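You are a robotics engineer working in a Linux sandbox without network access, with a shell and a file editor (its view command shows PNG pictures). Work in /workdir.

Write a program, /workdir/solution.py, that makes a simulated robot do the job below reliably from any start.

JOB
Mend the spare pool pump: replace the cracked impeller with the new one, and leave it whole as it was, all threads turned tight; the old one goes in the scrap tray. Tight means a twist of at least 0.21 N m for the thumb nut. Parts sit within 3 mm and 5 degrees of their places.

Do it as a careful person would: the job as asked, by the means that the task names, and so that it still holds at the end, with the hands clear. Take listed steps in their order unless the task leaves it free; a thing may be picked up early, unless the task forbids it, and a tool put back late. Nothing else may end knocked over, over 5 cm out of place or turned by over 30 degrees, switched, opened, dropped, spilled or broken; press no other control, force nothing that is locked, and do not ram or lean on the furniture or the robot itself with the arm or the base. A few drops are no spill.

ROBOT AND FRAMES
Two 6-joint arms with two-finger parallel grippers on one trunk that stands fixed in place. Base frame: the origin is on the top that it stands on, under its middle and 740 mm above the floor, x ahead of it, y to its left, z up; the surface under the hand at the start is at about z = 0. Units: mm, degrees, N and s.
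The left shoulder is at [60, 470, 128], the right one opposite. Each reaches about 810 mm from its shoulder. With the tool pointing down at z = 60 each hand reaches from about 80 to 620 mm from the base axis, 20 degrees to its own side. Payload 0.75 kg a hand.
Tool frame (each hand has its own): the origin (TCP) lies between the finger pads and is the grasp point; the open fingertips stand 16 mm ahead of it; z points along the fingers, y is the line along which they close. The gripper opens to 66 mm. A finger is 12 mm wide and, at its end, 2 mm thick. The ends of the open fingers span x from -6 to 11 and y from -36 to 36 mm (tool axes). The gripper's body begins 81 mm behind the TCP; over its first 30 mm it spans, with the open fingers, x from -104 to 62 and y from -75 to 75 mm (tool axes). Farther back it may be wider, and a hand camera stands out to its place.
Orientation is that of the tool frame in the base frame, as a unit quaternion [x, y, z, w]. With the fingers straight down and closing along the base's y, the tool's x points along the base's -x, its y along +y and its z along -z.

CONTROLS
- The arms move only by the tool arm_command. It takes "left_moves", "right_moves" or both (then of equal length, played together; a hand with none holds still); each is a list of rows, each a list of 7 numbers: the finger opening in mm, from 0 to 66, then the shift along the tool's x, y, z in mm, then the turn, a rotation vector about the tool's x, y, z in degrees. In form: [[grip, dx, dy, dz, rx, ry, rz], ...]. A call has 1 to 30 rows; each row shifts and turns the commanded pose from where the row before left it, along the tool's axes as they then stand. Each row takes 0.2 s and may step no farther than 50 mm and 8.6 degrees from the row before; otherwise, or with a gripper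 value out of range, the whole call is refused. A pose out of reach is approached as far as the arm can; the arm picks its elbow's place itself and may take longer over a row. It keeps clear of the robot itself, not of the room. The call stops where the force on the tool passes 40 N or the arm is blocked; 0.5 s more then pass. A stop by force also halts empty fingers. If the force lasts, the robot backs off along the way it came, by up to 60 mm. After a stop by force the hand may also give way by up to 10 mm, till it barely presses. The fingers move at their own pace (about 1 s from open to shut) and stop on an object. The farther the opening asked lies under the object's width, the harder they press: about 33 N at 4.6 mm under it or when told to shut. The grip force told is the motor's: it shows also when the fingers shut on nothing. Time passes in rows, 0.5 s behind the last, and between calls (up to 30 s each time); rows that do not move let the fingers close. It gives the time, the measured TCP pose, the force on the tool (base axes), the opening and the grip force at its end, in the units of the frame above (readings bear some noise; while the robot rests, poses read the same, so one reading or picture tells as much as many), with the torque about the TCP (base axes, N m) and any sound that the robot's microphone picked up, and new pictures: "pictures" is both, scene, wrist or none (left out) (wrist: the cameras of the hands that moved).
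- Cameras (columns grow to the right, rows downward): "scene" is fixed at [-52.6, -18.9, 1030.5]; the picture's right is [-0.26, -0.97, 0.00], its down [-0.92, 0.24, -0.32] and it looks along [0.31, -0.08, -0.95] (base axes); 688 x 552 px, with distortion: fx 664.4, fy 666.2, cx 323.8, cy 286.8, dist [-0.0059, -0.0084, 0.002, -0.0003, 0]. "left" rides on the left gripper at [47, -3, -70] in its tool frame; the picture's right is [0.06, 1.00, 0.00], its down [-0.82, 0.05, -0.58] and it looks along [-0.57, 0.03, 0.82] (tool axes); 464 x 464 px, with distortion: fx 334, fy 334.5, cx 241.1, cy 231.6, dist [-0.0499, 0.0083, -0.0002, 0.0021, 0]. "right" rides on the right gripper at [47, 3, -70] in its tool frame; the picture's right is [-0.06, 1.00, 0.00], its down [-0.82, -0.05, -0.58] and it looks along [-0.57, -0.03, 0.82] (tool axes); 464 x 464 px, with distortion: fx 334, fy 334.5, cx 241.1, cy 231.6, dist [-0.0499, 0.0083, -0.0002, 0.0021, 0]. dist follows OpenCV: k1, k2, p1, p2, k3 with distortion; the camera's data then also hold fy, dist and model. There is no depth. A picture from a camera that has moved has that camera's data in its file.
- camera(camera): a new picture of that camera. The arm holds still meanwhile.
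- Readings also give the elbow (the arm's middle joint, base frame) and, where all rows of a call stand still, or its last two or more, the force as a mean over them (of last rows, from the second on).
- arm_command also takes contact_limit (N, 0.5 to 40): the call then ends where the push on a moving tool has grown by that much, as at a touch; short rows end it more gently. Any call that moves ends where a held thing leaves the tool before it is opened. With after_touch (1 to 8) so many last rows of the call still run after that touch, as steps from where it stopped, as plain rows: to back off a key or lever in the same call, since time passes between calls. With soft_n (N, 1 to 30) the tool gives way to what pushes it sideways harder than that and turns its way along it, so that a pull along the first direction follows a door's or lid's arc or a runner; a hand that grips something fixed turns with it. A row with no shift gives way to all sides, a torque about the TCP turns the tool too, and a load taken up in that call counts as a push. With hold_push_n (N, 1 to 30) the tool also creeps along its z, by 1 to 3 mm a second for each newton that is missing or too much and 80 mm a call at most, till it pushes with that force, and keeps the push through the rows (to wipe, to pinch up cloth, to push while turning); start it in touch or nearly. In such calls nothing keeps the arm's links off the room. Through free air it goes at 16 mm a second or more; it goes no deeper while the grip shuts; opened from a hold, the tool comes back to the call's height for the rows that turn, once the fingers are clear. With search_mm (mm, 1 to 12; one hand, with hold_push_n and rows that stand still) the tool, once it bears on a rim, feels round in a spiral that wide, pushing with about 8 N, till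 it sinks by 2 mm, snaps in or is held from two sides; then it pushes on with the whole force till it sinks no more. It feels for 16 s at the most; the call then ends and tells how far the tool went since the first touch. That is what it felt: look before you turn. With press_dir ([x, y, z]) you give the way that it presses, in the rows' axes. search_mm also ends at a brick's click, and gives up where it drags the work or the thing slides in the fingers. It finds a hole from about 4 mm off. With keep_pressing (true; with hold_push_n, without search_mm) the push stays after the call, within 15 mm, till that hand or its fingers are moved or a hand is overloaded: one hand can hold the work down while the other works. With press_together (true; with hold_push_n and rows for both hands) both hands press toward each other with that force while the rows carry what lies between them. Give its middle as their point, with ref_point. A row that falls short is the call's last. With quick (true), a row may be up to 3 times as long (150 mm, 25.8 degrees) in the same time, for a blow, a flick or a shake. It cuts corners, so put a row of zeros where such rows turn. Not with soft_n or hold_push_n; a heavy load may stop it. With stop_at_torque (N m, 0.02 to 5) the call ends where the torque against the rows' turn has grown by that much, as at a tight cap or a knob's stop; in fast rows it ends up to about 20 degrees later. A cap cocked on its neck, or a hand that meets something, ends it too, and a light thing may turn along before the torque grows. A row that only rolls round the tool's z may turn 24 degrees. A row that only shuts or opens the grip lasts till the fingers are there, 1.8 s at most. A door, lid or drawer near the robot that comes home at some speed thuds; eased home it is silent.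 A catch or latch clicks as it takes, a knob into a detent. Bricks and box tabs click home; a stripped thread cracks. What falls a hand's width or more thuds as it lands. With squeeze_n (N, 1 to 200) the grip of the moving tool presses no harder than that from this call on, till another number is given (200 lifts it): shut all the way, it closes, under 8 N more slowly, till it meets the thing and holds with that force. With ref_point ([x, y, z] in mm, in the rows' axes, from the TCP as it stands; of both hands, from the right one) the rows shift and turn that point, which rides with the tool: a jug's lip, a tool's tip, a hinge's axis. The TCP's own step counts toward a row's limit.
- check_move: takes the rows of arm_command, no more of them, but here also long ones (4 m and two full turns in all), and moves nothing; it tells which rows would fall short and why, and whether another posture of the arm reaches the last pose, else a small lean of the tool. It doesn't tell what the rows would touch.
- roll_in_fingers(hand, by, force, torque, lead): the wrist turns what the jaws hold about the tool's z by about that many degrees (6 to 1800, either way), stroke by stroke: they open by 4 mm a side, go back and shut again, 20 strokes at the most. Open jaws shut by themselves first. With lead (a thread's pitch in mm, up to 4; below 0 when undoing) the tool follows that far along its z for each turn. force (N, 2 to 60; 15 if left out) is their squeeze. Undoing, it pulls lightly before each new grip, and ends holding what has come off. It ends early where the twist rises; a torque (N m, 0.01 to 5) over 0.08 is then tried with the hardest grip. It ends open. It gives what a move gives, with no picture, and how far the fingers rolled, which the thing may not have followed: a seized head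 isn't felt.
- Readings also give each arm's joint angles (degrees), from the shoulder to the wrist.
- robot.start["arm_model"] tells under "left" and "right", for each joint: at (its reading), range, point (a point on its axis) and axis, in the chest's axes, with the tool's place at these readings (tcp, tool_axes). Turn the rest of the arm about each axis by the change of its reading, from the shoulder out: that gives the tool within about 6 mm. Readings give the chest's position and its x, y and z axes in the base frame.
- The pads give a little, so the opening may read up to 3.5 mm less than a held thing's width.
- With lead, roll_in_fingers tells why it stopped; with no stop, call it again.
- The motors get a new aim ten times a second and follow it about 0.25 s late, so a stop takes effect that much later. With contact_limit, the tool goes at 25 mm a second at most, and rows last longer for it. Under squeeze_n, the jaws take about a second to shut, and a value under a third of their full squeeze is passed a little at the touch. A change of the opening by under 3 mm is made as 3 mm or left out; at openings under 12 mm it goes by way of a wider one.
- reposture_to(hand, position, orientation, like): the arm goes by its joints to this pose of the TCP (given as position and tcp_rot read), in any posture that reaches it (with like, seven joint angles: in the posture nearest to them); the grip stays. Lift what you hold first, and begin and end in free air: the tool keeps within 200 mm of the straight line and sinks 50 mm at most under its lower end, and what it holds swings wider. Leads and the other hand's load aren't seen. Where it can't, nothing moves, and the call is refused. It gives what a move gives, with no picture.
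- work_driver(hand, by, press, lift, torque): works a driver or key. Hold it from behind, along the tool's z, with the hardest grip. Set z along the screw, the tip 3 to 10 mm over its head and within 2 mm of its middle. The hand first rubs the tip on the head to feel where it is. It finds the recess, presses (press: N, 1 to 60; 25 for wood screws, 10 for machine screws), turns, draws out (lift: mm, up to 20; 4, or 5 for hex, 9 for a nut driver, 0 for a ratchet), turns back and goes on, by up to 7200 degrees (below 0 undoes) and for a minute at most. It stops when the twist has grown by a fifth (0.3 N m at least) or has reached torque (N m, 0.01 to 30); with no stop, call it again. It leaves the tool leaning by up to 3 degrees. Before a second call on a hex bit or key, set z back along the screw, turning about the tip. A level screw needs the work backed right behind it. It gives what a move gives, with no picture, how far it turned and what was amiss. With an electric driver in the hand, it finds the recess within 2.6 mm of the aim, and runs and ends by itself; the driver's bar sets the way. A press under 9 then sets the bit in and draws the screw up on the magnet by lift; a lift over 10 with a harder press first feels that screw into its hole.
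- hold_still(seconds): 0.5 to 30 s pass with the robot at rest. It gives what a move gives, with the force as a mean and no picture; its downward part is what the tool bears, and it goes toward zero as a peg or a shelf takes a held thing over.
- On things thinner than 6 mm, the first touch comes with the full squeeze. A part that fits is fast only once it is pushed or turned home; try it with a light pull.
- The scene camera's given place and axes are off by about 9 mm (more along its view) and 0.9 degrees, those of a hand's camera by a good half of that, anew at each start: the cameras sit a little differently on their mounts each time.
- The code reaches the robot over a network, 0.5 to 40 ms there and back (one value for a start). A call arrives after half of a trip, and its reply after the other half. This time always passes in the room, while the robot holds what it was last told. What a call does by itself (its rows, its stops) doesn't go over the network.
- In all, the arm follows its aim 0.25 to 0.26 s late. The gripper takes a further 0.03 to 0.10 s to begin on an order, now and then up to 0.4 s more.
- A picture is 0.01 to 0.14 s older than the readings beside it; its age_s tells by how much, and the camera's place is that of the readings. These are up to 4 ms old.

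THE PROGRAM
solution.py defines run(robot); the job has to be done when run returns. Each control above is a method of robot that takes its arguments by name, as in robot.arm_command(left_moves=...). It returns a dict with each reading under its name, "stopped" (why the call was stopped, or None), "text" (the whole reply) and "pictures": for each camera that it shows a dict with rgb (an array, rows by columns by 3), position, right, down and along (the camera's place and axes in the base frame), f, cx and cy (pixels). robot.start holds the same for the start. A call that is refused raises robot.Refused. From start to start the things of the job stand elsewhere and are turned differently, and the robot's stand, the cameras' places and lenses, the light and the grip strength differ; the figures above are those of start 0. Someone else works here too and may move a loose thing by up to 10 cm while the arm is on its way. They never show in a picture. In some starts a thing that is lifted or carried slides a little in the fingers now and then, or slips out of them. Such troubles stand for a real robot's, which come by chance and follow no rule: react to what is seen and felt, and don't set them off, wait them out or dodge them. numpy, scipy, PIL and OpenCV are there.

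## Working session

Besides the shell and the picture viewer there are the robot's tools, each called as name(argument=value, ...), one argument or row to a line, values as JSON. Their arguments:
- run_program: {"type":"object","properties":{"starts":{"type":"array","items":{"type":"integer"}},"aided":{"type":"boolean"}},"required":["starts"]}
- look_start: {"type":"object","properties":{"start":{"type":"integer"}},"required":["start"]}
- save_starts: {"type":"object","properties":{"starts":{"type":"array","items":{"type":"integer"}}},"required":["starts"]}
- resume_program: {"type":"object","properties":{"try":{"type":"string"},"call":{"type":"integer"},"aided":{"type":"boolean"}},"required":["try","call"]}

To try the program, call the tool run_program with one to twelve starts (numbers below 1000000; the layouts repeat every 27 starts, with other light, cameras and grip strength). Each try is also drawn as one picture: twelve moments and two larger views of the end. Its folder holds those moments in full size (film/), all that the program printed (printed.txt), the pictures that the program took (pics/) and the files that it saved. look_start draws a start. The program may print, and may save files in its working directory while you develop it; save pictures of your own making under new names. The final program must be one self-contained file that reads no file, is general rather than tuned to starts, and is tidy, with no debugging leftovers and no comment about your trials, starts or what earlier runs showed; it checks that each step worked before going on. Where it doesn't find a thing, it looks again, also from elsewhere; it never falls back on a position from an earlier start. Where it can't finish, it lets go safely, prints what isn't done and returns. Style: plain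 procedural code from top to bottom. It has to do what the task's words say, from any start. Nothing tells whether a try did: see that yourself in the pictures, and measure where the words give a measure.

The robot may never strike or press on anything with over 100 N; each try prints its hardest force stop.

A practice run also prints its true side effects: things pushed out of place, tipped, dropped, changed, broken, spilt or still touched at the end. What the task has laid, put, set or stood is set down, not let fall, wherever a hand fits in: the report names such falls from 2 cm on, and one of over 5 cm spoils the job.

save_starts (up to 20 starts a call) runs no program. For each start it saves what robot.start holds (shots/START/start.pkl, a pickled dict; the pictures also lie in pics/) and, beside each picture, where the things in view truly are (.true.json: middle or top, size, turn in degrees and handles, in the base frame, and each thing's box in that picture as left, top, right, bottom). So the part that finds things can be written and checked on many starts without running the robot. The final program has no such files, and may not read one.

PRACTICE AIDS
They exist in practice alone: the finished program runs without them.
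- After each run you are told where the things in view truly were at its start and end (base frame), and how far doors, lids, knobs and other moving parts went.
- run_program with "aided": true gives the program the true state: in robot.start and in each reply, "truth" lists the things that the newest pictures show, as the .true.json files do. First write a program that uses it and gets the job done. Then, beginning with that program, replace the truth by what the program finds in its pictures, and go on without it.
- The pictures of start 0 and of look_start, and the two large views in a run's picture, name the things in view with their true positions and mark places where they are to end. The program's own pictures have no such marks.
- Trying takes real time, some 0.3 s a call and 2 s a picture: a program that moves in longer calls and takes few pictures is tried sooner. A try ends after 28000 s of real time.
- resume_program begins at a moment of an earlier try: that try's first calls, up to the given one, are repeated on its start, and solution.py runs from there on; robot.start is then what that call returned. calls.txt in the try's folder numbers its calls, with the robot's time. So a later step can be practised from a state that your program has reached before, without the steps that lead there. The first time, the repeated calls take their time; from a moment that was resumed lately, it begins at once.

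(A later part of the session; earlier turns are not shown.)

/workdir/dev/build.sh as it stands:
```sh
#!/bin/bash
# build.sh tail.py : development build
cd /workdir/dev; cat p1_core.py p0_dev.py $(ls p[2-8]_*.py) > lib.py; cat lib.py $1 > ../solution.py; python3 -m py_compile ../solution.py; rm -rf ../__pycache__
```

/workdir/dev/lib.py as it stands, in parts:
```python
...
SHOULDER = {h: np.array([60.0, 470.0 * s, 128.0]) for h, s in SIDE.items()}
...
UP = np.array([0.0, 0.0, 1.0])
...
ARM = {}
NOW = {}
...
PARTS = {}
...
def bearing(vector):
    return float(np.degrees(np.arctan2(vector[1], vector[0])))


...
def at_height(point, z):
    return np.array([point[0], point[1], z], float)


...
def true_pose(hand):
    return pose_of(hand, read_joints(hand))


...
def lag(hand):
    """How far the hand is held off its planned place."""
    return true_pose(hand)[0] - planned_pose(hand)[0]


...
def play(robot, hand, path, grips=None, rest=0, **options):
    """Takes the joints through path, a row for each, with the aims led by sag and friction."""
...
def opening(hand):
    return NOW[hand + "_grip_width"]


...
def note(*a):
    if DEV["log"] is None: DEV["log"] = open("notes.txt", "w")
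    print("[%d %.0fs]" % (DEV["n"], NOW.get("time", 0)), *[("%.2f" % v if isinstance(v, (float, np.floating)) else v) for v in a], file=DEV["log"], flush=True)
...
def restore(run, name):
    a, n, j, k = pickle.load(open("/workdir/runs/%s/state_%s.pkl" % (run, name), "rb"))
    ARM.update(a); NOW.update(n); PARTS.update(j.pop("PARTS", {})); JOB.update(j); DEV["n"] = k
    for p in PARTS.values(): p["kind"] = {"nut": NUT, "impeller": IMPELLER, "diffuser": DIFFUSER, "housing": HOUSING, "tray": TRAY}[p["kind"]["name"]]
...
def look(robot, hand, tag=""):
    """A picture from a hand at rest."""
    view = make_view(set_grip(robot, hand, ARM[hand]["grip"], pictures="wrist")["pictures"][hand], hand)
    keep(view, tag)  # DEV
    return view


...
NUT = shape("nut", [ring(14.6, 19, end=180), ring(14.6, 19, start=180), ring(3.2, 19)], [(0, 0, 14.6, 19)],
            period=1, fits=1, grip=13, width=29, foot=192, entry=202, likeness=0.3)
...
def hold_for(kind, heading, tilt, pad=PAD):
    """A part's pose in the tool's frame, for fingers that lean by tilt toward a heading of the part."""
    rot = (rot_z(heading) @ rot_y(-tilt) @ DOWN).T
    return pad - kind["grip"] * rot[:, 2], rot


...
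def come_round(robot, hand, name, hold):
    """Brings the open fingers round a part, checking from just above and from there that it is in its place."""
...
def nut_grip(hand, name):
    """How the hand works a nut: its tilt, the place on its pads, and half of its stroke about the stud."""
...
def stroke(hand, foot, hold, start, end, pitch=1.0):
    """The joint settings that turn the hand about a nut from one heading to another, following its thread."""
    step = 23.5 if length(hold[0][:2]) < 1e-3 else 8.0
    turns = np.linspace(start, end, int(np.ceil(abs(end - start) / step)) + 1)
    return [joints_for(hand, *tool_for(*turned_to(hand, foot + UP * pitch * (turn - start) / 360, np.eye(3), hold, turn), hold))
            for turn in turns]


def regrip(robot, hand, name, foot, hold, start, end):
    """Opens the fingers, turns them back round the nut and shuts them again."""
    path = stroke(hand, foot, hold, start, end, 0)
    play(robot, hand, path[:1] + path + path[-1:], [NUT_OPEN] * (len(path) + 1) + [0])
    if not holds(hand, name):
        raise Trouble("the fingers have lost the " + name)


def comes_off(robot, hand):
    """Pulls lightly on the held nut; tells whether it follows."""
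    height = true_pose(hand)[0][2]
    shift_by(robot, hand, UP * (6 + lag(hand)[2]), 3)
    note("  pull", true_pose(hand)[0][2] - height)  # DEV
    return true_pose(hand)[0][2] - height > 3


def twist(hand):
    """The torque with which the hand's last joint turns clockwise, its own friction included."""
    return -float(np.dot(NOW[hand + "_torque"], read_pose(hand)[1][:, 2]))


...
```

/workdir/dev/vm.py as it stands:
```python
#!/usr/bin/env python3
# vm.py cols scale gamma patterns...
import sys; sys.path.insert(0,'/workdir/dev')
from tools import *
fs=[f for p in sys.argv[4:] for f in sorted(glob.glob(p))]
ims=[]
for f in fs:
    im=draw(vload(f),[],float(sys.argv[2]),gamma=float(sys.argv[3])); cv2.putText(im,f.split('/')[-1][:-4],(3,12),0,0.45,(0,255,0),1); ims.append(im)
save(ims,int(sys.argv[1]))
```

run_program(
  starts=[0],
  aided=true,
)

```text
start 0: the program crashed; ended at 280 s after 129 calls; force stops 1, the hardest at 59 N; side effects: none; picture: runs/021_start0/film.png
truly, at the start (base frame, mm): new impeller middle [168.0, -18.0, 16.0], turned -116.0 degrees; pump diffuser middle [277.0, 106.0, 161.0], turned -90.0 degrees; pump housing middle [264.0, 106.0, 181.0], turned -90.0 degrees; thumb nut middle [232.0, 152.0, 202.0], turned -90.0 degrees; thumb nut middle [323.0, 152.0, 202.0], turned -90.0 degrees; thumb nut middle [232.0, 61.0, 202.0], turned -90.0 degrees; thumb nut middle [323.0, 61.0, 202.0], turned -90.0 degrees; cracked impeller middle [277.0, 106.0, 158.0], turned -90.0 degrees; spare scrap top [257.0, -244.0, 4.0], turned -90.0 degrees; scrap tray middle [257.0, -244.0, 15.0], turned -90.0 degrees; leaflet middle [478.0, -194.0, 133.0], turned -95.0 degrees
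truly, at the end (base frame, mm): new impeller middle [168.0, -18.0, 16.0], turned -116.0 degrees; pump diffuser middle [277.0, 106.0, 161.0], turned -90.0 degrees; pump housing middle [264.0, 106.0, 181.0], turned -90.0 degrees; thumb nut middle [431.0, 219.0, 10.0], turned -59.0 degrees; thumb nut middle [323.0, 152.0, 203.0], turned -170.0 degrees; thumb nut middle [232.0, 61.0, 202.0], turned -90.0 degrees; thumb nut middle [323.0, 61.0, 202.0], turned -90.0 degrees; cracked impeller middle [277.0, 106.0, 158.0], turned -90.0 degrees; spare scrap top [257.0, -244.0, 4.0], turned -90.0 degrees; leaflet middle [478.0, -194.0, 133.0], turned -95.0 degrees; scrap tray middle [257.0, -244.0, 15.0], turned -90.0 degrees
Traceback (most recent call last):
  File "solution.py", line 1294, in run
    h = nearer_hand(PARTS[name]['at']); unscrew(robot, h, name); park(robot, h, name); checkpoint(name[-1])
                                        ~~~~~~~^^^^^^^^^^^^^^^^
  File "solution.py", line 1263, in unscrew
    regrip(robot, hand, name, foot, hold, heading, -half)
    ~~~~~~^^^^^^^^^^^^^^^^^^^^^^^^^^^^^^^^^^^^^^^^^^^^^^^
  File "solution.py", line 1237, in regrip
    raise Trouble("the fingers have lost the " + name)
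<run_path>.Trouble: the fingers have lost the thumb nut 2
```

```bash
cd /workdir; cut -c1-260 runs/021_start0/notes.txt | grep -v settle
```

```text
[3 9s] fit left 4 off [ 0.01 -0.03 -0.03 -6.36  0.32 -2.82] shift [-0.03 -0.02  2.25] mount [ 1.24  0.2  -1.82  0.1  -0.04  0.06] pump [36.37 25.33  0.63] med 0.28 max 0.61 tips [ 0.03  0.01  0.57 -0.02]
[5 12s] fit left 8 off [-0.    0.06  0.11 -3.26  0.97 -4.63] shift [ 0.01  0.   -0.52] mount [-2.4  -1.92  0.69  0.31  0.06  0.1 ] pump [-12.26  -0.86  -2.92] med 0.04 max 0.09 tips [ 0.06  0.08 -0.06 -0.01]
[9 18s] fit left 15 off [ 0.   -0.    0.36 -3.46  0.42 -4.34] shift [-0.    0.    0.26] mount [-2.56 -1.94  0.77  0.52 -0.07  0.1 ] pump [ 1.48 -0.72  0.39] med 0.08 max 0.48 tips [0.14 0.08 0.06 0.03]
[21 38s] fit left 33 off [ 0.    0.05  0.39 -3.45  0.41 -4.43] shift [-0.   -0.    0.86] mount [-2.41 -2.02  0.95  0.48 -0.13  0.07] pump [ 0.    0.03 -0.09] med 0.12 max 0.60 tips [ 0.6  -0.04 -0.11 -0.02]
[23 43s] sight new impeller score 0.66 q 0.79 [174.27 -13.94  -0.23] -25.55 [-0.  0.] moved [174.27 -13.94  -0.23] TRUE [168.0, -18.0] z[0.0, 31.0] yaw -116.0 tilt 0
[23 43s] sight scrap tray score 0.42 q 0.39 [264.11 -89.42   0.16] 1.07 [ 0. -0.] moved [264.11 -89.42   0.16] TRUE [257.0, -244.0] z[0.0, 30.0] yaw -90.0 tilt 0
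[25 46s] sight scrap tray score 0.45 q 0.42 [423.07 108.01   0.76] 0.94 [-0.  0.] moved [423.07 108.01   0.76] TRUE [257.0, -244.0] z[0.0, 30.0] yaw -90.0 tilt 0
[27 48s] sight scrap tray score 0.41 q 0.52 [258.69 260.32  -0.23] 1.07 [0. 0.] moved [258.69 260.32  -0.23] TRUE [257.0, -244.0] z[0.0, 30.0] yaw -90.0 tilt 0
[29 51s] sight scrap tray score 0.37 q 0.46 [111.26 437.29  -0.26] 1.68 [-0.  0.] moved [111.26 437.29  -0.26] TRUE [257.0, -244.0] z[0.0, 30.0] yaw -90.0 tilt 0
[33 67s] fit right 4 off [-0.43 -0.06 -0.03  1.24  0.83 -1.73] shift [ 3.53 -0.54  4.98] mount [ 4.28  2.13 -3.47  0.04 -0.18 -0.05] pump [-0.  0. -0.] med 0.10 max 0.21 tips [ 0.05 -0.14 -0.    0.17]
[35 70s] fit right 8 off [-0.22  0.12  0.06  0.61  2.16 -1.87] shift [12.77  1.98  4.51] mount [ 2.06 -8.47 -1.54  0.02  0.22 -0.01] pump [-0. -0. -0.] med 0.07 max 0.34 tips [ 0.01 -0.07 -0.18 -0.01]
[39 75s] fit right 15 off [ 0.74 -0.14 -0.05  0.11  2.95 -1.01] shift [19.67  2.29  4.1 ] mount [ 3.05 -7.   -0.63  0.33  0.4   0.01] pump [-0. -0. -0.] med 0.07 max 0.18 tips [-0.04 -0.05  0.18 -0.08]
[51 94s] fit right 37 off [ 0.82 -0.29 -0.01 -0.02  3.01 -1.38] shift [20.51  5.5  -2.39] mount [ 3.51 -6.98 -6.83  0.23  0.47  0.45] pump [-0. -0. -0.] med 0.13 max 1.60 tips [-0.23  0.2  -1.6   0.12]
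[53 99s] sight scrap tray score 0.33 q 0.59 [263.95 -35.17  -0.09] 0.88 [ 0. -0.] moved [263.95 -35.17  -0.09] TRUE [257.0, -244.0] z[0.0, 30.0] yaw -90.0 tilt 0
[55 101s] sight scrap tray score 0.62 q 0.75 [ 269.85 -237.41    1.32] 0.63 [ 0. -0.] moved [ 269.85 -237.41    1.32] TRUE [257.0, -244.0] z[0.0, 30.0] yaw -90.0 tilt 0
[59 107s] CHECKPOINT prepared
[59 107s] UNSCREW thumb nut 1 0 164
[62 117s] sight thumb nut 1 score 0.87 q 0.89 [234.77 158.04 192.23] -0.00 [-0. -0.] moved [-0.16  0.54  0.23] TRUE [232.0, 152.0] z[192.0, 211.0] yaw -90.0 tilt 0
[65 120s] sight thumb nut 1 score 0.89 q 0.99 [234.87 157.86 192.25] 0.00 [ 0. -0.] moved [ 0.1  -0.18  0.02] TRUE [232.0, 152.0] z[192.0, 211.0] yaw -90.0 tilt 0
[67 122s]   seen-model [-0.06  0.37  0.25]
[70 133s] stroke 193.16 27.90 [ 0.   -0.62 -1.33] -0.13 TRUE [232.0, 152.0] z[193.0, 212.0] yaw -123.0 tilt 0
[71 134s]   pull -0.01
[75 148s] stroke 194.07 27.90 [-0.2  -0.72 -2.66] -0.07 TRUE [232.0, 152.0] z[194.0, 213.0] yaw -155.0 tilt 0
[76 149s]   pull 0.16
[80 163s] stroke 194.98 27.90 [-0.39 -0.32 -3.44] -0.11 TRUE [232.0, 152.0] z[195.0, 214.0] yaw 175.0 tilt 0
[81 164s]   pull 0.12
[85 178s] stroke 195.89 28.20 [-0.18 -0.64 -2.75] -0.07 TRUE [232.0, 152.0] z[196.0, 215.0] yaw 144.0 tilt 0
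[86 179s]   pull 0.00
[90 193s] stroke 196.80 28.20 [-0.08 -0.44 -2.38] -0.14 TRUE [232.0, 152.0] z[197.0, 216.0] yaw 113.0 tilt 0
[91 194s]   pull 0.11
[95 207s] stroke 197.72 28.20 [-0.17 -0.95 -2.01] -0.09 TRUE [232.0, 152.0] z[197.0, 217.0] yaw 83.0 tilt 0
[96 208s]   pull 0.12
[100 221s] stroke 198.63 28.20 [ 0.06 -0.89  1.29] -0.05 TRUE [232.0, 151.0] z[201.0, 221.0] yaw 51.0 tilt 1
[101 222s]   pull 5.80
[102 224s] parking thumb nut 1 1.26 [430. 230.   0.]
[104 230s] hold thumb nut 1 score 0.59 q 0.88 [-1.25  0.42  5.72] d [-1.46  0.37 -1.29] [ 0.23 -0.91  0.  ] at [433.02 228.71  44.01] 52.39 TRUE [432.0, 218.0] z[44.0, 64.0] yaw -60.0 tilt 1
[106 233s]   lower [429.04 229.36  22.78] [ 0.25 -0.36  0.54] [1.5, -1.1, 2.6]
[107 234s]   lower [428.7  229.52  20.19] [-0.09 -0.2   1.46] [0.7, -1.0, 3.5]
[108 235s]   lower [428.77 229.81  18.7 ] [-0.02  0.08  3.46] [-3.0, 1.8, 6.3]
[109 236s]   lower [429.06 229.38  18.69] [ 0.26 -0.35  6.96] [-2.4, 1.7, 10.9]
[113 240s] sight thumb nut 1 score 0.85 q 0.91 [432.59 229.49  -0.21] 52.53 [ 0. -0.] moved [ 0.87  0.44 -2.79] TRUE [431.0, 219.0] z[0.0, 19.0] yaw -59.0 tilt 0
[113 240s] CHECKPOINT 1
[113 240s] UNSCREW thumb nut 2 0 164
[115 245s] sight thumb nut 2 score 0.86 q 0.89 [326.18 159.55 192.18] 0.00 [0. 0.] moved [0.05 0.42 0.18] TRUE [323.0, 152.0] z[192.0, 211.0] yaw -90.0 tilt 0
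[118 248s] sight thumb nut 2 score 0.79 q 0.90 [325.95 159.67 191.84] -0.00 [ 0. -0.] moved [-0.22  0.12 -0.35] TRUE [323.0, 152.0] z[192.0, 211.0] yaw -90.0 tilt 0
[118 248s]   seen-model [-0.17  0.53 -0.16]
[121 259s] stroke 192.91 28.40 [ 0.25 -1.36 -2.82] -0.10 TRUE [323.0, 152.0] z[193.0, 212.0] yaw -121.0 tilt 0
[122 260s]   pull -0.01
[126 275s] stroke 193.82 24.40 [  4.29 -10.41  -5.05] -0.15 TRUE [323.0, 152.0] z[194.0, 213.0] yaw -156.0 tilt 0
[127 276s]   pull 0.00
[129 280s] STOPPED arm_command stopped in row 12 (left hand): the force on the tool passed its limit at 59 N (the readings are from after the stop); the commanded pose is now the measured one
```

```bash
cd /workdir/dev; grep stroke ../runs/012_start0/notes.txt | cut -c1-110 | head -30; cat > t12.py <<'E'
def run(robot):
    restore('021_start0','1'); NOW.update(robot.start)
    hand='left'; name='thumb nut 2'; part=PARTS[name]
    tilt, pad, half = nut_grip(hand, name)
    hold = hold_for(NUT, bearing(part["at"] - SHOULDER[hand]) - bearing(part["rot"][:, 0]), tilt, pad)
    come_round(robot, hand, name, hold)
    foot, heading = at_height(part["seat"][0], max(part["at"][2], NUT["foot"])), 0
    for k in range(2):
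        regrip(robot, hand, name, foot, hold, heading, -half); look(robot,hand,'g'); note('gripped',opening(hand),lag(hand),lag(hand)@true_pose(hand)[1],ARM[hand]['lean'],ARM[hand]['bias'])
        path=stroke(hand, foot, hold, -half, half)[1:]
        for i in range(0,len(path),2):
            play(robot, hand, path[i:i+2]); note('  ',i,opening(hand),lag(hand),lag(hand)@true_pose(hand)[1],NOW[hand+'_ft_force'],twist(hand),ARM[hand]['lean'])
            if k and i%4==0: look(robot,hand,'r')
        foot, heading = foot + UP * half / 180, half
        comes_off(robot, hand); note('pulled',opening(hand),lag(hand))
        play(robot, hand, stroke(hand, foot, hold, half, half)); note('back',opening(hand),lag(hand))
E
./build.sh t12.py
```

```text
[22 38s] stroke 330.00 28.20 [-0.02  0.3   3.96] [0.04, -0.22, -0.09] ([232.0, 152.0, 202.0], -121.0, 0)
[25 47s] stroke 660.00 28.20 [-0.14  1.64 -0.13] [-0.02, -0.24, -0.13] ([232.0, 152.0, 203.0], -153.0, 0)
[28 57s] stroke 990.00 28.20 [ 0.14  0.45 -1.59] [-0.21, -0.25, -0.07] ([232.0, 152.0, 204.0], 176.0, 0)
[31 66s] stroke 1320.00 28.20 [-0.05  0.65 -1.61] [-0.08, -0.27, -0.12] ([232.0, 152.0, 205.0], 146.0, 0)
[34 76s] stroke 1650.00 27.90 [ 0.07  0.73 -1.3 ] [-0.07, -0.2, -0.13] ([232.0, 152.0, 206.0], 116.0, 0)
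[37 85s] stroke 1980.00 28.20 [-0.23  1.52 -0.82] [-0.01, -0.15, -0.09] ([232.0, 152.0, 207.0], 85.0, 0)
[40 95s] stroke 2310.00 27.90 [-0.33  1.02 -0.86] [-0.02, -0.12, -0.09] ([232.0, 151.0, 208.0], 55.0, 0)
[57 124s] stroke 330.00 28.20 [ 0.09 -0.06  2.96] [0.12, 0.13, -0.11] ([323.0, 152.0, 202.0], -119.0, 0)
[60 134s] stroke 660.00 28.20 [-0.53  1.26  0.94] [0.14, -0.27, -0.09] ([323.0, 152.0, 203.0], -148.0, 0)
[63 143s] stroke 990.00 28.20 [-0.72  1.75  1.34] [0.18, 0.03, -0.13] ([323.0, 152.0, 204.0], -177.0, 0)
[66 153s] stroke 1320.00 28.20 [-0.61  1.74  1.23] [0.15, -0.15, -0.12] ([323.0, 152.0, 205.0], 154.0, 0)
[69 162s] stroke 1650.00 27.90 [-0.49  1.02  1.24] [0.08, -0.15, -0.09] ([323.0, 152.0, 206.0], 124.0, 0)
[72 171s] stroke 1980.00 27.90 [-0.41  1.14  0.27] [0.14, -0.1, -0.14] ([323.0, 152.0, 207.0], 95.0, 0)
[75 180s] stroke 2310.00 28.20 [-0.91  2.04 -0.12] [-0.07, -0.04, -0.07] ([323.0, 151.0, 208.0], 64.0, 1)
[91 210s] stroke 103.72 28.20 [1.94 0.05 0.47] [-0.14, -0.09, -0.14] ([323.0, 61.0, 202.0], 13.0, 0)
[93 218s] stroke 207.45 28.20 [ 2.14 -0.16  0.99] [-0.21, -0.09, -0.13] ([323.0, 61.0, 202.0], 125.0, 0)
[95 227s] stroke 311.17 28.80 [ 2.25 -0.04  1.2 ] [-0.24, 0.13, -0.16] ([323.0, 61.0, 202.0], -124.0, 0)
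[97 235s] stroke 414.90 28.20 [ 0.67 -0.04  0.41] [-0.27, -0.1, -0.09] ([323.0, 61.0, 203.0], -20.0, 0)
[99 243s] stroke 518.62 28.80 [ 0.37  0.05 -0.39] [-0.32, 0.0, -0.11] ([323.0, 61.0, 203.0], 83.0, 0)
[101 251s] stroke 622.35 28.40 [ 0.29  0.06 -0.26] [-0.33, -0.05, -0.15] ([323.0, 61.0, 203.0], -174.0, 0)
[103 259s] stroke 726.07 28.60 [ 1.08 -0.01 -0.6 ] [-0.36, 0.02, -0.14] ([323.0, 61.0, 204.0], -72.0, 0)
[105 267s] stroke 829.80 28.60 [ 0.77 -0.04 -0.55] [-0.14, 0.12, -0.16] ([323.0, 61.0, 204.0], 32.0, 0)
[107 275s] stroke 933.52 28.40 [ 0.3  -0.04 -0.69] [-0.33, 0.13, -0.13] ([323.0, 61.0, 204.0], 134.0, 0)
[109 282s] stroke 1037.25 28.80 [ 0.5  -0.12 -1.21] [-0.38, 0.03, -0.1] ([323.0, 61.0, 204.0], -124.0, 0)
[111 290s] stroke 1140.98 28.20 [ 0.59  0.19 -1.03] [-0.38, -0.04, -0.13] ([323.0, 61.0, 205.0], -21.0, 0)
[113 298s] stroke 1244.70 28.80 [ 1.19 -0.21 -0.29] [-0.35, 0.0, -0.11] ([323.0, 61.0, 205.0], 82.0, 0)
[115 306s] stroke 1348.43 28.40 [ 0.21 -0.12 -1.15] [-0.33, -0.07, -0.13] ([323.0, 61.0, 205.0], -173.0, 0)
[117 314s] stroke 1452.15 28.60 [ 0.98 -0.02 -0.97] [-0.28, 0.0, -0.12] ([323.0, 61.0, 206.0], -70.0, 0)
[119 322s] stroke 1555.88 28.60 [ 1.19 -0.12  0.07] [-0.18, 0.08, -0.13] ([323.0, 61.0, 206.0], 33.0, 0)
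[121 330s] stroke 1659.60 28.60 [ 1.21 -0.07 -0.36] [-0.43, 0.11, -0.12] ([323.0, 61.0, 206.0], 137.0, 0)
```

resume_program(
  try="021_start0",
  call=113,
  aided=true,
)

```text
start 0: the program ran to its end; ended at 287 s after 34 calls; force stops 0; side effects: spare nut2 is still touched; picture: runs/022_start0/film.png
truly, at the start (base frame, mm): new impeller middle [168.0, -18.0, 16.0], turned -116.0 degrees; pump diffuser middle [277.0, 106.0, 161.0], turned -90.0 degrees; pump housing middle [264.0, 106.0, 181.0], turned -90.0 degrees; thumb nut middle [232.0, 152.0, 202.0], turned -90.0 degrees; thumb nut middle [323.0, 152.0, 202.0], turned -90.0 degrees; thumb nut middle [232.0, 61.0, 202.0], turned -90.0 degrees; thumb nut middle [323.0, 61.0, 202.0], turned -90.0 degrees; cracked impeller middle [277.0, 106.0, 158.0], turned -90.0 degrees; spare scrap top [257.0, -244.0, 4.0], turned -90.0 degrees; scrap tray middle [257.0, -244.0, 15.0], turned -90.0 degrees; leaflet middle [478.0, -194.0, 133.0], turned -95.0 degrees
truly, at the end (base frame, mm): new impeller middle [168.0, -18.0, 16.0], turned -116.0 degrees; pump diffuser middle [277.0, 106.0, 161.0], turned -90.0 degrees; pump housing middle [264.0, 106.0, 181.0], turned -90.0 degrees; thumb nut middle [431.0, 219.0, 10.0], turned -59.0 degrees; thumb nut middle [323.0, 152.0, 203.0], turned -154.0 degrees; thumb nut middle [232.0, 61.0, 202.0], turned -90.0 degrees; thumb nut middle [323.0, 61.0, 202.0], turned -90.0 degrees; cracked impeller middle [277.0, 106.0, 158.0], turned -90.0 degrees; spare scrap top [257.0, -244.0, 4.0], turned -90.0 degrees; leaflet middle [478.0, -194.0, 133.0], turned -95.0 degrees; scrap tray middle [257.0, -244.0, 15.0], turned -90.0 degrees
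```

```bash
cd /workdir; cut -c1-200 runs/022_start0/notes.txt | grep -v settle; python3 dev/vm.py 4 0.9 0.7 'runs/022_start0/views/*'
```

```text
[115 245s] sight thumb nut 2 score 0.86 q 0.94 [326.01 159.46 192.32] 0.00 [0. 0.] moved [-0.12  0.33  0.32] TRUE [323.0, 152.0] z[192.0, 211.0] yaw -90.0 tilt 0
[118 248s] sight thumb nut 2 score 0.82 q 0.95 [326.03 159.51 192.03] -0.00 [ 0. -0.] moved [ 0.02  0.04 -0.29] TRUE [323.0, 152.0] z[192.0, 211.0] yaw -90.0 tilt 0
[123 255s] gripped 28.60 [ 0.14 -0.16 -1.11] [0.21 0.06 1.11] [ 1.    1.   -1.    0.25  1.   -1.  ] [ 0.06  0.03 -0.24  0.05  0.2   0.04]
[124 256s]    0 28.60 [ 0.22  0.16 -1.08] [ 0.25 -0.09  1.08] [-3.7, 6.3, -0.1] -0.12 [ 1.    0.99 -1.    0.25  1.    1.  ]
[125 257s]    2 28.60 [-0.17  0.45 -1.19] [ 0.29 -0.36  1.19] [-5.4, 8.0, -0.4] -0.09 [ 1.    0.99 -1.    0.25  1.    1.  ]
[126 259s]    4 28.60 [-0.48  0.45 -1.24] [ 0.56 -0.32  1.25] [-4.1, 7.1, -0.3] -0.12 [ 1.    0.98 -1.    0.25  1.    1.  ]
[127 260s]    6 28.60 [-0.68  0.26 -1.3 ] [ 0.71 -0.08  1.31] [-1.3, 3.1, 0.8] -0.13 [ 1.    0.98 -1.    0.25  1.    1.  ]
[128 261s]    8 28.60 [-0.68 -0.05 -1.34] [0.64 0.18 1.35] [-0.9, 4.3, -0.8] -0.11 [ 1.    0.97 -1.    0.25  1.    1.  ]
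[129 262s]    10 28.60 [-0.37 -0.25 -1.35] [0.38 0.23 1.35] [-1.8, 3.1, -1.9] -0.10 [ 1.    0.97 -1.    0.25  1.    1.  ]
[130 263s]    12 28.60 [ 0.01 -0.24 -1.4 ] [0.24 0.08 1.4 ] [-3.1, 6.4, -3.2] -0.13 [ 1.    0.96 -1.    0.25  1.    1.  ]
[131 264s]   pull 0.02
[131 264s] pulled 28.60 [ 0.02 -0.25 -5.98]
[132 265s] back 28.60 [ 0.01 -0.24 -1.4 ]
[134 271s] gripped 28.80 [ 0.33 -0.35 -3.44] [0.49 0.13 3.43] [ 1.    0.96  1.    0.25 -1.   -1.  ] [ 0.06  0.03 -0.24  0.05  0.2   0.04]
[135 272s]    0 28.80 [ 0.5   0.37 -3.39] [ 0.58 -0.22  3.39] [0.2, 2.1, -1.5] -0.14 [ 1.    0.96  0.38  0.25 -0.38  1.  ]
[137 275s]    2 28.80 [ 0.1   0.87 -3.41] [ 0.79 -0.31  3.42] [-0.5, 2.7, -0.4] -0.09 [ 1.    0.96 -0.23  0.25  0.24  1.  ]
[138 277s]    4 28.80 [-0.59  0.87 -3.26] [ 0.95 -0.29  3.27] [-1.0, 1.3, -2.3] -0.08 [ 1.    0.95 -0.85  0.25  0.86  1.  ]
[140 279s]    6 28.80 [-1.09  0.47 -3.32] [ 1.13 -0.08  3.34] [-3.7, 7.4, -7.0] -0.09 [ 1.    0.95 -1.    0.25  1.    1.  ]
[141 281s]    8 28.80 [-0.97 -0.05 -3.42] [0.91 0.25 3.43] [-2.4, 3.1, -2.2] -0.10 [ 1.    0.95 -1.    0.25  1.    1.  ]
[143 283s]    10 28.80 [-0.57 -0.45 -3.45] [0.66 0.31 3.45] [-3.3, 6.0, -6.7] -0.09 [ 1.    0.94 -1.    0.25  1.    1.  ]
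[144 284s]    12 28.80 [-0.17 -0.55 -3.46] [0.48 0.37 3.46] [1.0, 0.1, -2.1] -0.10 [ 1.    0.94 -1.    0.25  1.    1.  ]
[146 286s]   pull 0.00
[146 286s] pulled 28.80 [-0.17 -0.55 -6.  ]
[147 287s] back 28.80 [-0.17 -0.55 -3.46]
```

View /workdir/pics/m.png

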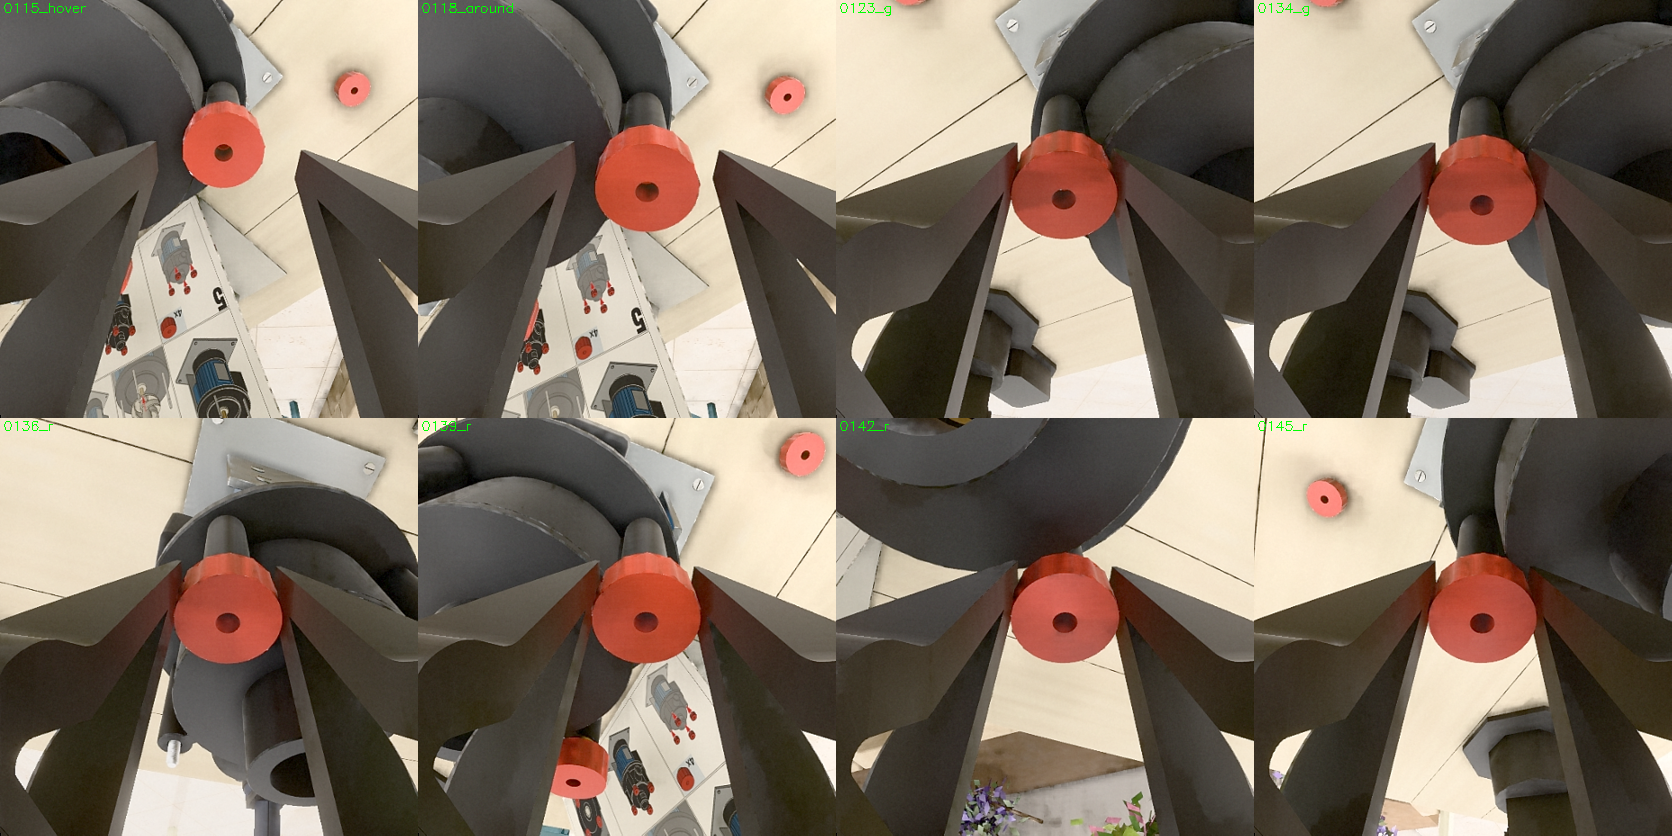

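```bash
cd /workdir/dev; sed -n 118,131p ../runs/021_start0/calls.txt | cut -c1-200; cat > t13.py <<'E'
def run(robot):
    restore('021_start0','1'); NOW.update(robot.start)
    hand='left'; name='thumb nut 2'; ARM[hand]['grip']=0
    v=look(robot,hand,'x'); p,R=true_pose(hand); note(opening(hand),p-PARTS[name]['seat'][0],(PARTS[name]['seat'][0]-p)@R,np.degrees(R[:2,2]),NOW[hand+'_ft_force'],NOW[hand+'_torque'])
E
./build.sh t13.py
```

```text
118 247.8 s arm_command
119 251.2 s arm_command
120 255.3 s arm_command
121 259.4 s arm_command
122 260.4 s arm_command
123 261.1 s arm_command
124 266.0 s arm_command
125 270.6 s arm_command
126 275.1 s arm_command
127 275.8 s arm_command
128 276.6 s arm_command
129 279.7 s arm_command
```

resume_program(
  try="021_start0",
  call=124,
  aided=true,
)

```text
start 0: the program ran to its end; ended at 267 s after 1 calls; force stops 0; side effects: spare housing is still touched; spare nut2 is still touched; picture: runs/023_start0/film.png
truly, at the start (base frame, mm): new impeller middle [168.0, -18.0, 16.0], turned -116.0 degrees; pump diffuser middle [277.0, 106.0, 161.0], turned -90.0 degrees; pump housing middle [264.0, 106.0, 181.0], turned -90.0 degrees; thumb nut middle [232.0, 152.0, 202.0], turned -90.0 degrees; thumb nut middle [323.0, 152.0, 202.0], turned -90.0 degrees; thumb nut middle [232.0, 61.0, 202.0], turned -90.0 degrees; thumb nut middle [323.0, 61.0, 202.0], turned -90.0 degrees; cracked impeller middle [277.0, 106.0, 158.0], turned -90.0 degrees; spare scrap top [257.0, -244.0, 4.0], turned -90.0 degrees; scrap tray middle [257.0, -244.0, 15.0], turned -90.0 degrees; leaflet middle [478.0, -194.0, 133.0], turned -95.0 degrees
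truly, at the end (base frame, mm): new impeller middle [168.0, -18.0, 16.0], turned -116.0 degrees; pump diffuser middle [277.0, 106.0, 161.0], turned -90.0 degrees; pump housing middle [264.0, 106.0, 181.0], turned -90.0 degrees; thumb nut middle [431.0, 219.0, 10.0], turned -59.0 degrees; thumb nut middle [323.0, 152.0, 202.0], turned -121.0 degrees; thumb nut middle [232.0, 61.0, 202.0], turned -90.0 degrees; thumb nut middle [323.0, 61.0, 202.0], turned -90.0 degrees; cracked impeller middle [277.0, 106.0, 158.0], turned -90.0 degrees; spare scrap top [257.0, -244.0, 4.0], turned -90.0 degrees; leaflet middle [478.0, -194.0, 133.0], turned -95.0 degrees; scrap tray middle [257.0, -244.0, 15.0], turned -90.0 degrees
```

resume_program(
  try="021_start0",
  call=126,
  aided=true,
)

```text
start 0: the program ran to its end; ended at 276 s after 1 calls; force stops 0; side effects: spare nut2 is still touched; picture: runs/024_start0/film.png
truly, at the start (base frame, mm): new impeller middle [168.0, -18.0, 16.0], turned -116.0 degrees; pump diffuser middle [277.0, 106.0, 161.0], turned -90.0 degrees; pump housing middle [264.0, 106.0, 181.0], turned -90.0 degrees; thumb nut middle [232.0, 152.0, 202.0], turned -90.0 degrees; thumb nut middle [323.0, 152.0, 202.0], turned -90.0 degrees; thumb nut middle [232.0, 61.0, 202.0], turned -90.0 degrees; thumb nut middle [323.0, 61.0, 202.0], turned -90.0 degrees; cracked impeller middle [277.0, 106.0, 158.0], turned -90.0 degrees; spare scrap top [257.0, -244.0, 4.0], turned -90.0 degrees; scrap tray middle [257.0, -244.0, 15.0], turned -90.0 degrees; leaflet middle [478.0, -194.0, 133.0], turned -95.0 degrees
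truly, at the end (base frame, mm): new impeller middle [168.0, -18.0, 16.0], turned -116.0 degrees; pump diffuser middle [277.0, 106.0, 161.0], turned -90.0 degrees; pump housing middle [264.0, 106.0, 181.0], turned -90.0 degrees; thumb nut middle [431.0, 219.0, 10.0], turned -59.0 degrees; thumb nut middle [323.0, 152.0, 203.0], turned -156.0 degrees; thumb nut middle [232.0, 61.0, 201.0], turned -90.0 degrees; thumb nut middle [323.0, 61.0, 202.0], turned -90.0 degrees; cracked impeller middle [277.0, 106.0, 158.0], turned -90.0 degrees; spare scrap top [257.0, -244.0, 4.0], turned -90.0 degrees; leaflet middle [478.0, -194.0, 133.0], turned -95.0 degrees; scrap tray middle [257.0, -244.0, 15.0], turned -90.0 degrees
```

```bash
cd /workdir; cat runs/023_start0/notes.txt runs/024_start0/notes.txt; python3 dev/vm.py 2 1.6 0.7 'runs/023_start0/views/*' 'runs/024_start0/views/*'
```

```text
[114 267s] 24.60 [ 8.95 -5.5  15.63] [-10.94   0.16  15.33] [ 1.32 -0.93] [11.4, -12.0, -1.4] [0.22, -0.28, 0.53]
[114 276s] 24.40 [  4.19 -10.31  16.67] [-11.47  -0.16  16.44] [ 0.86 -0.94] [9.1, -11.9, -0.4] [-0.06, 0.02, -0.16]
```

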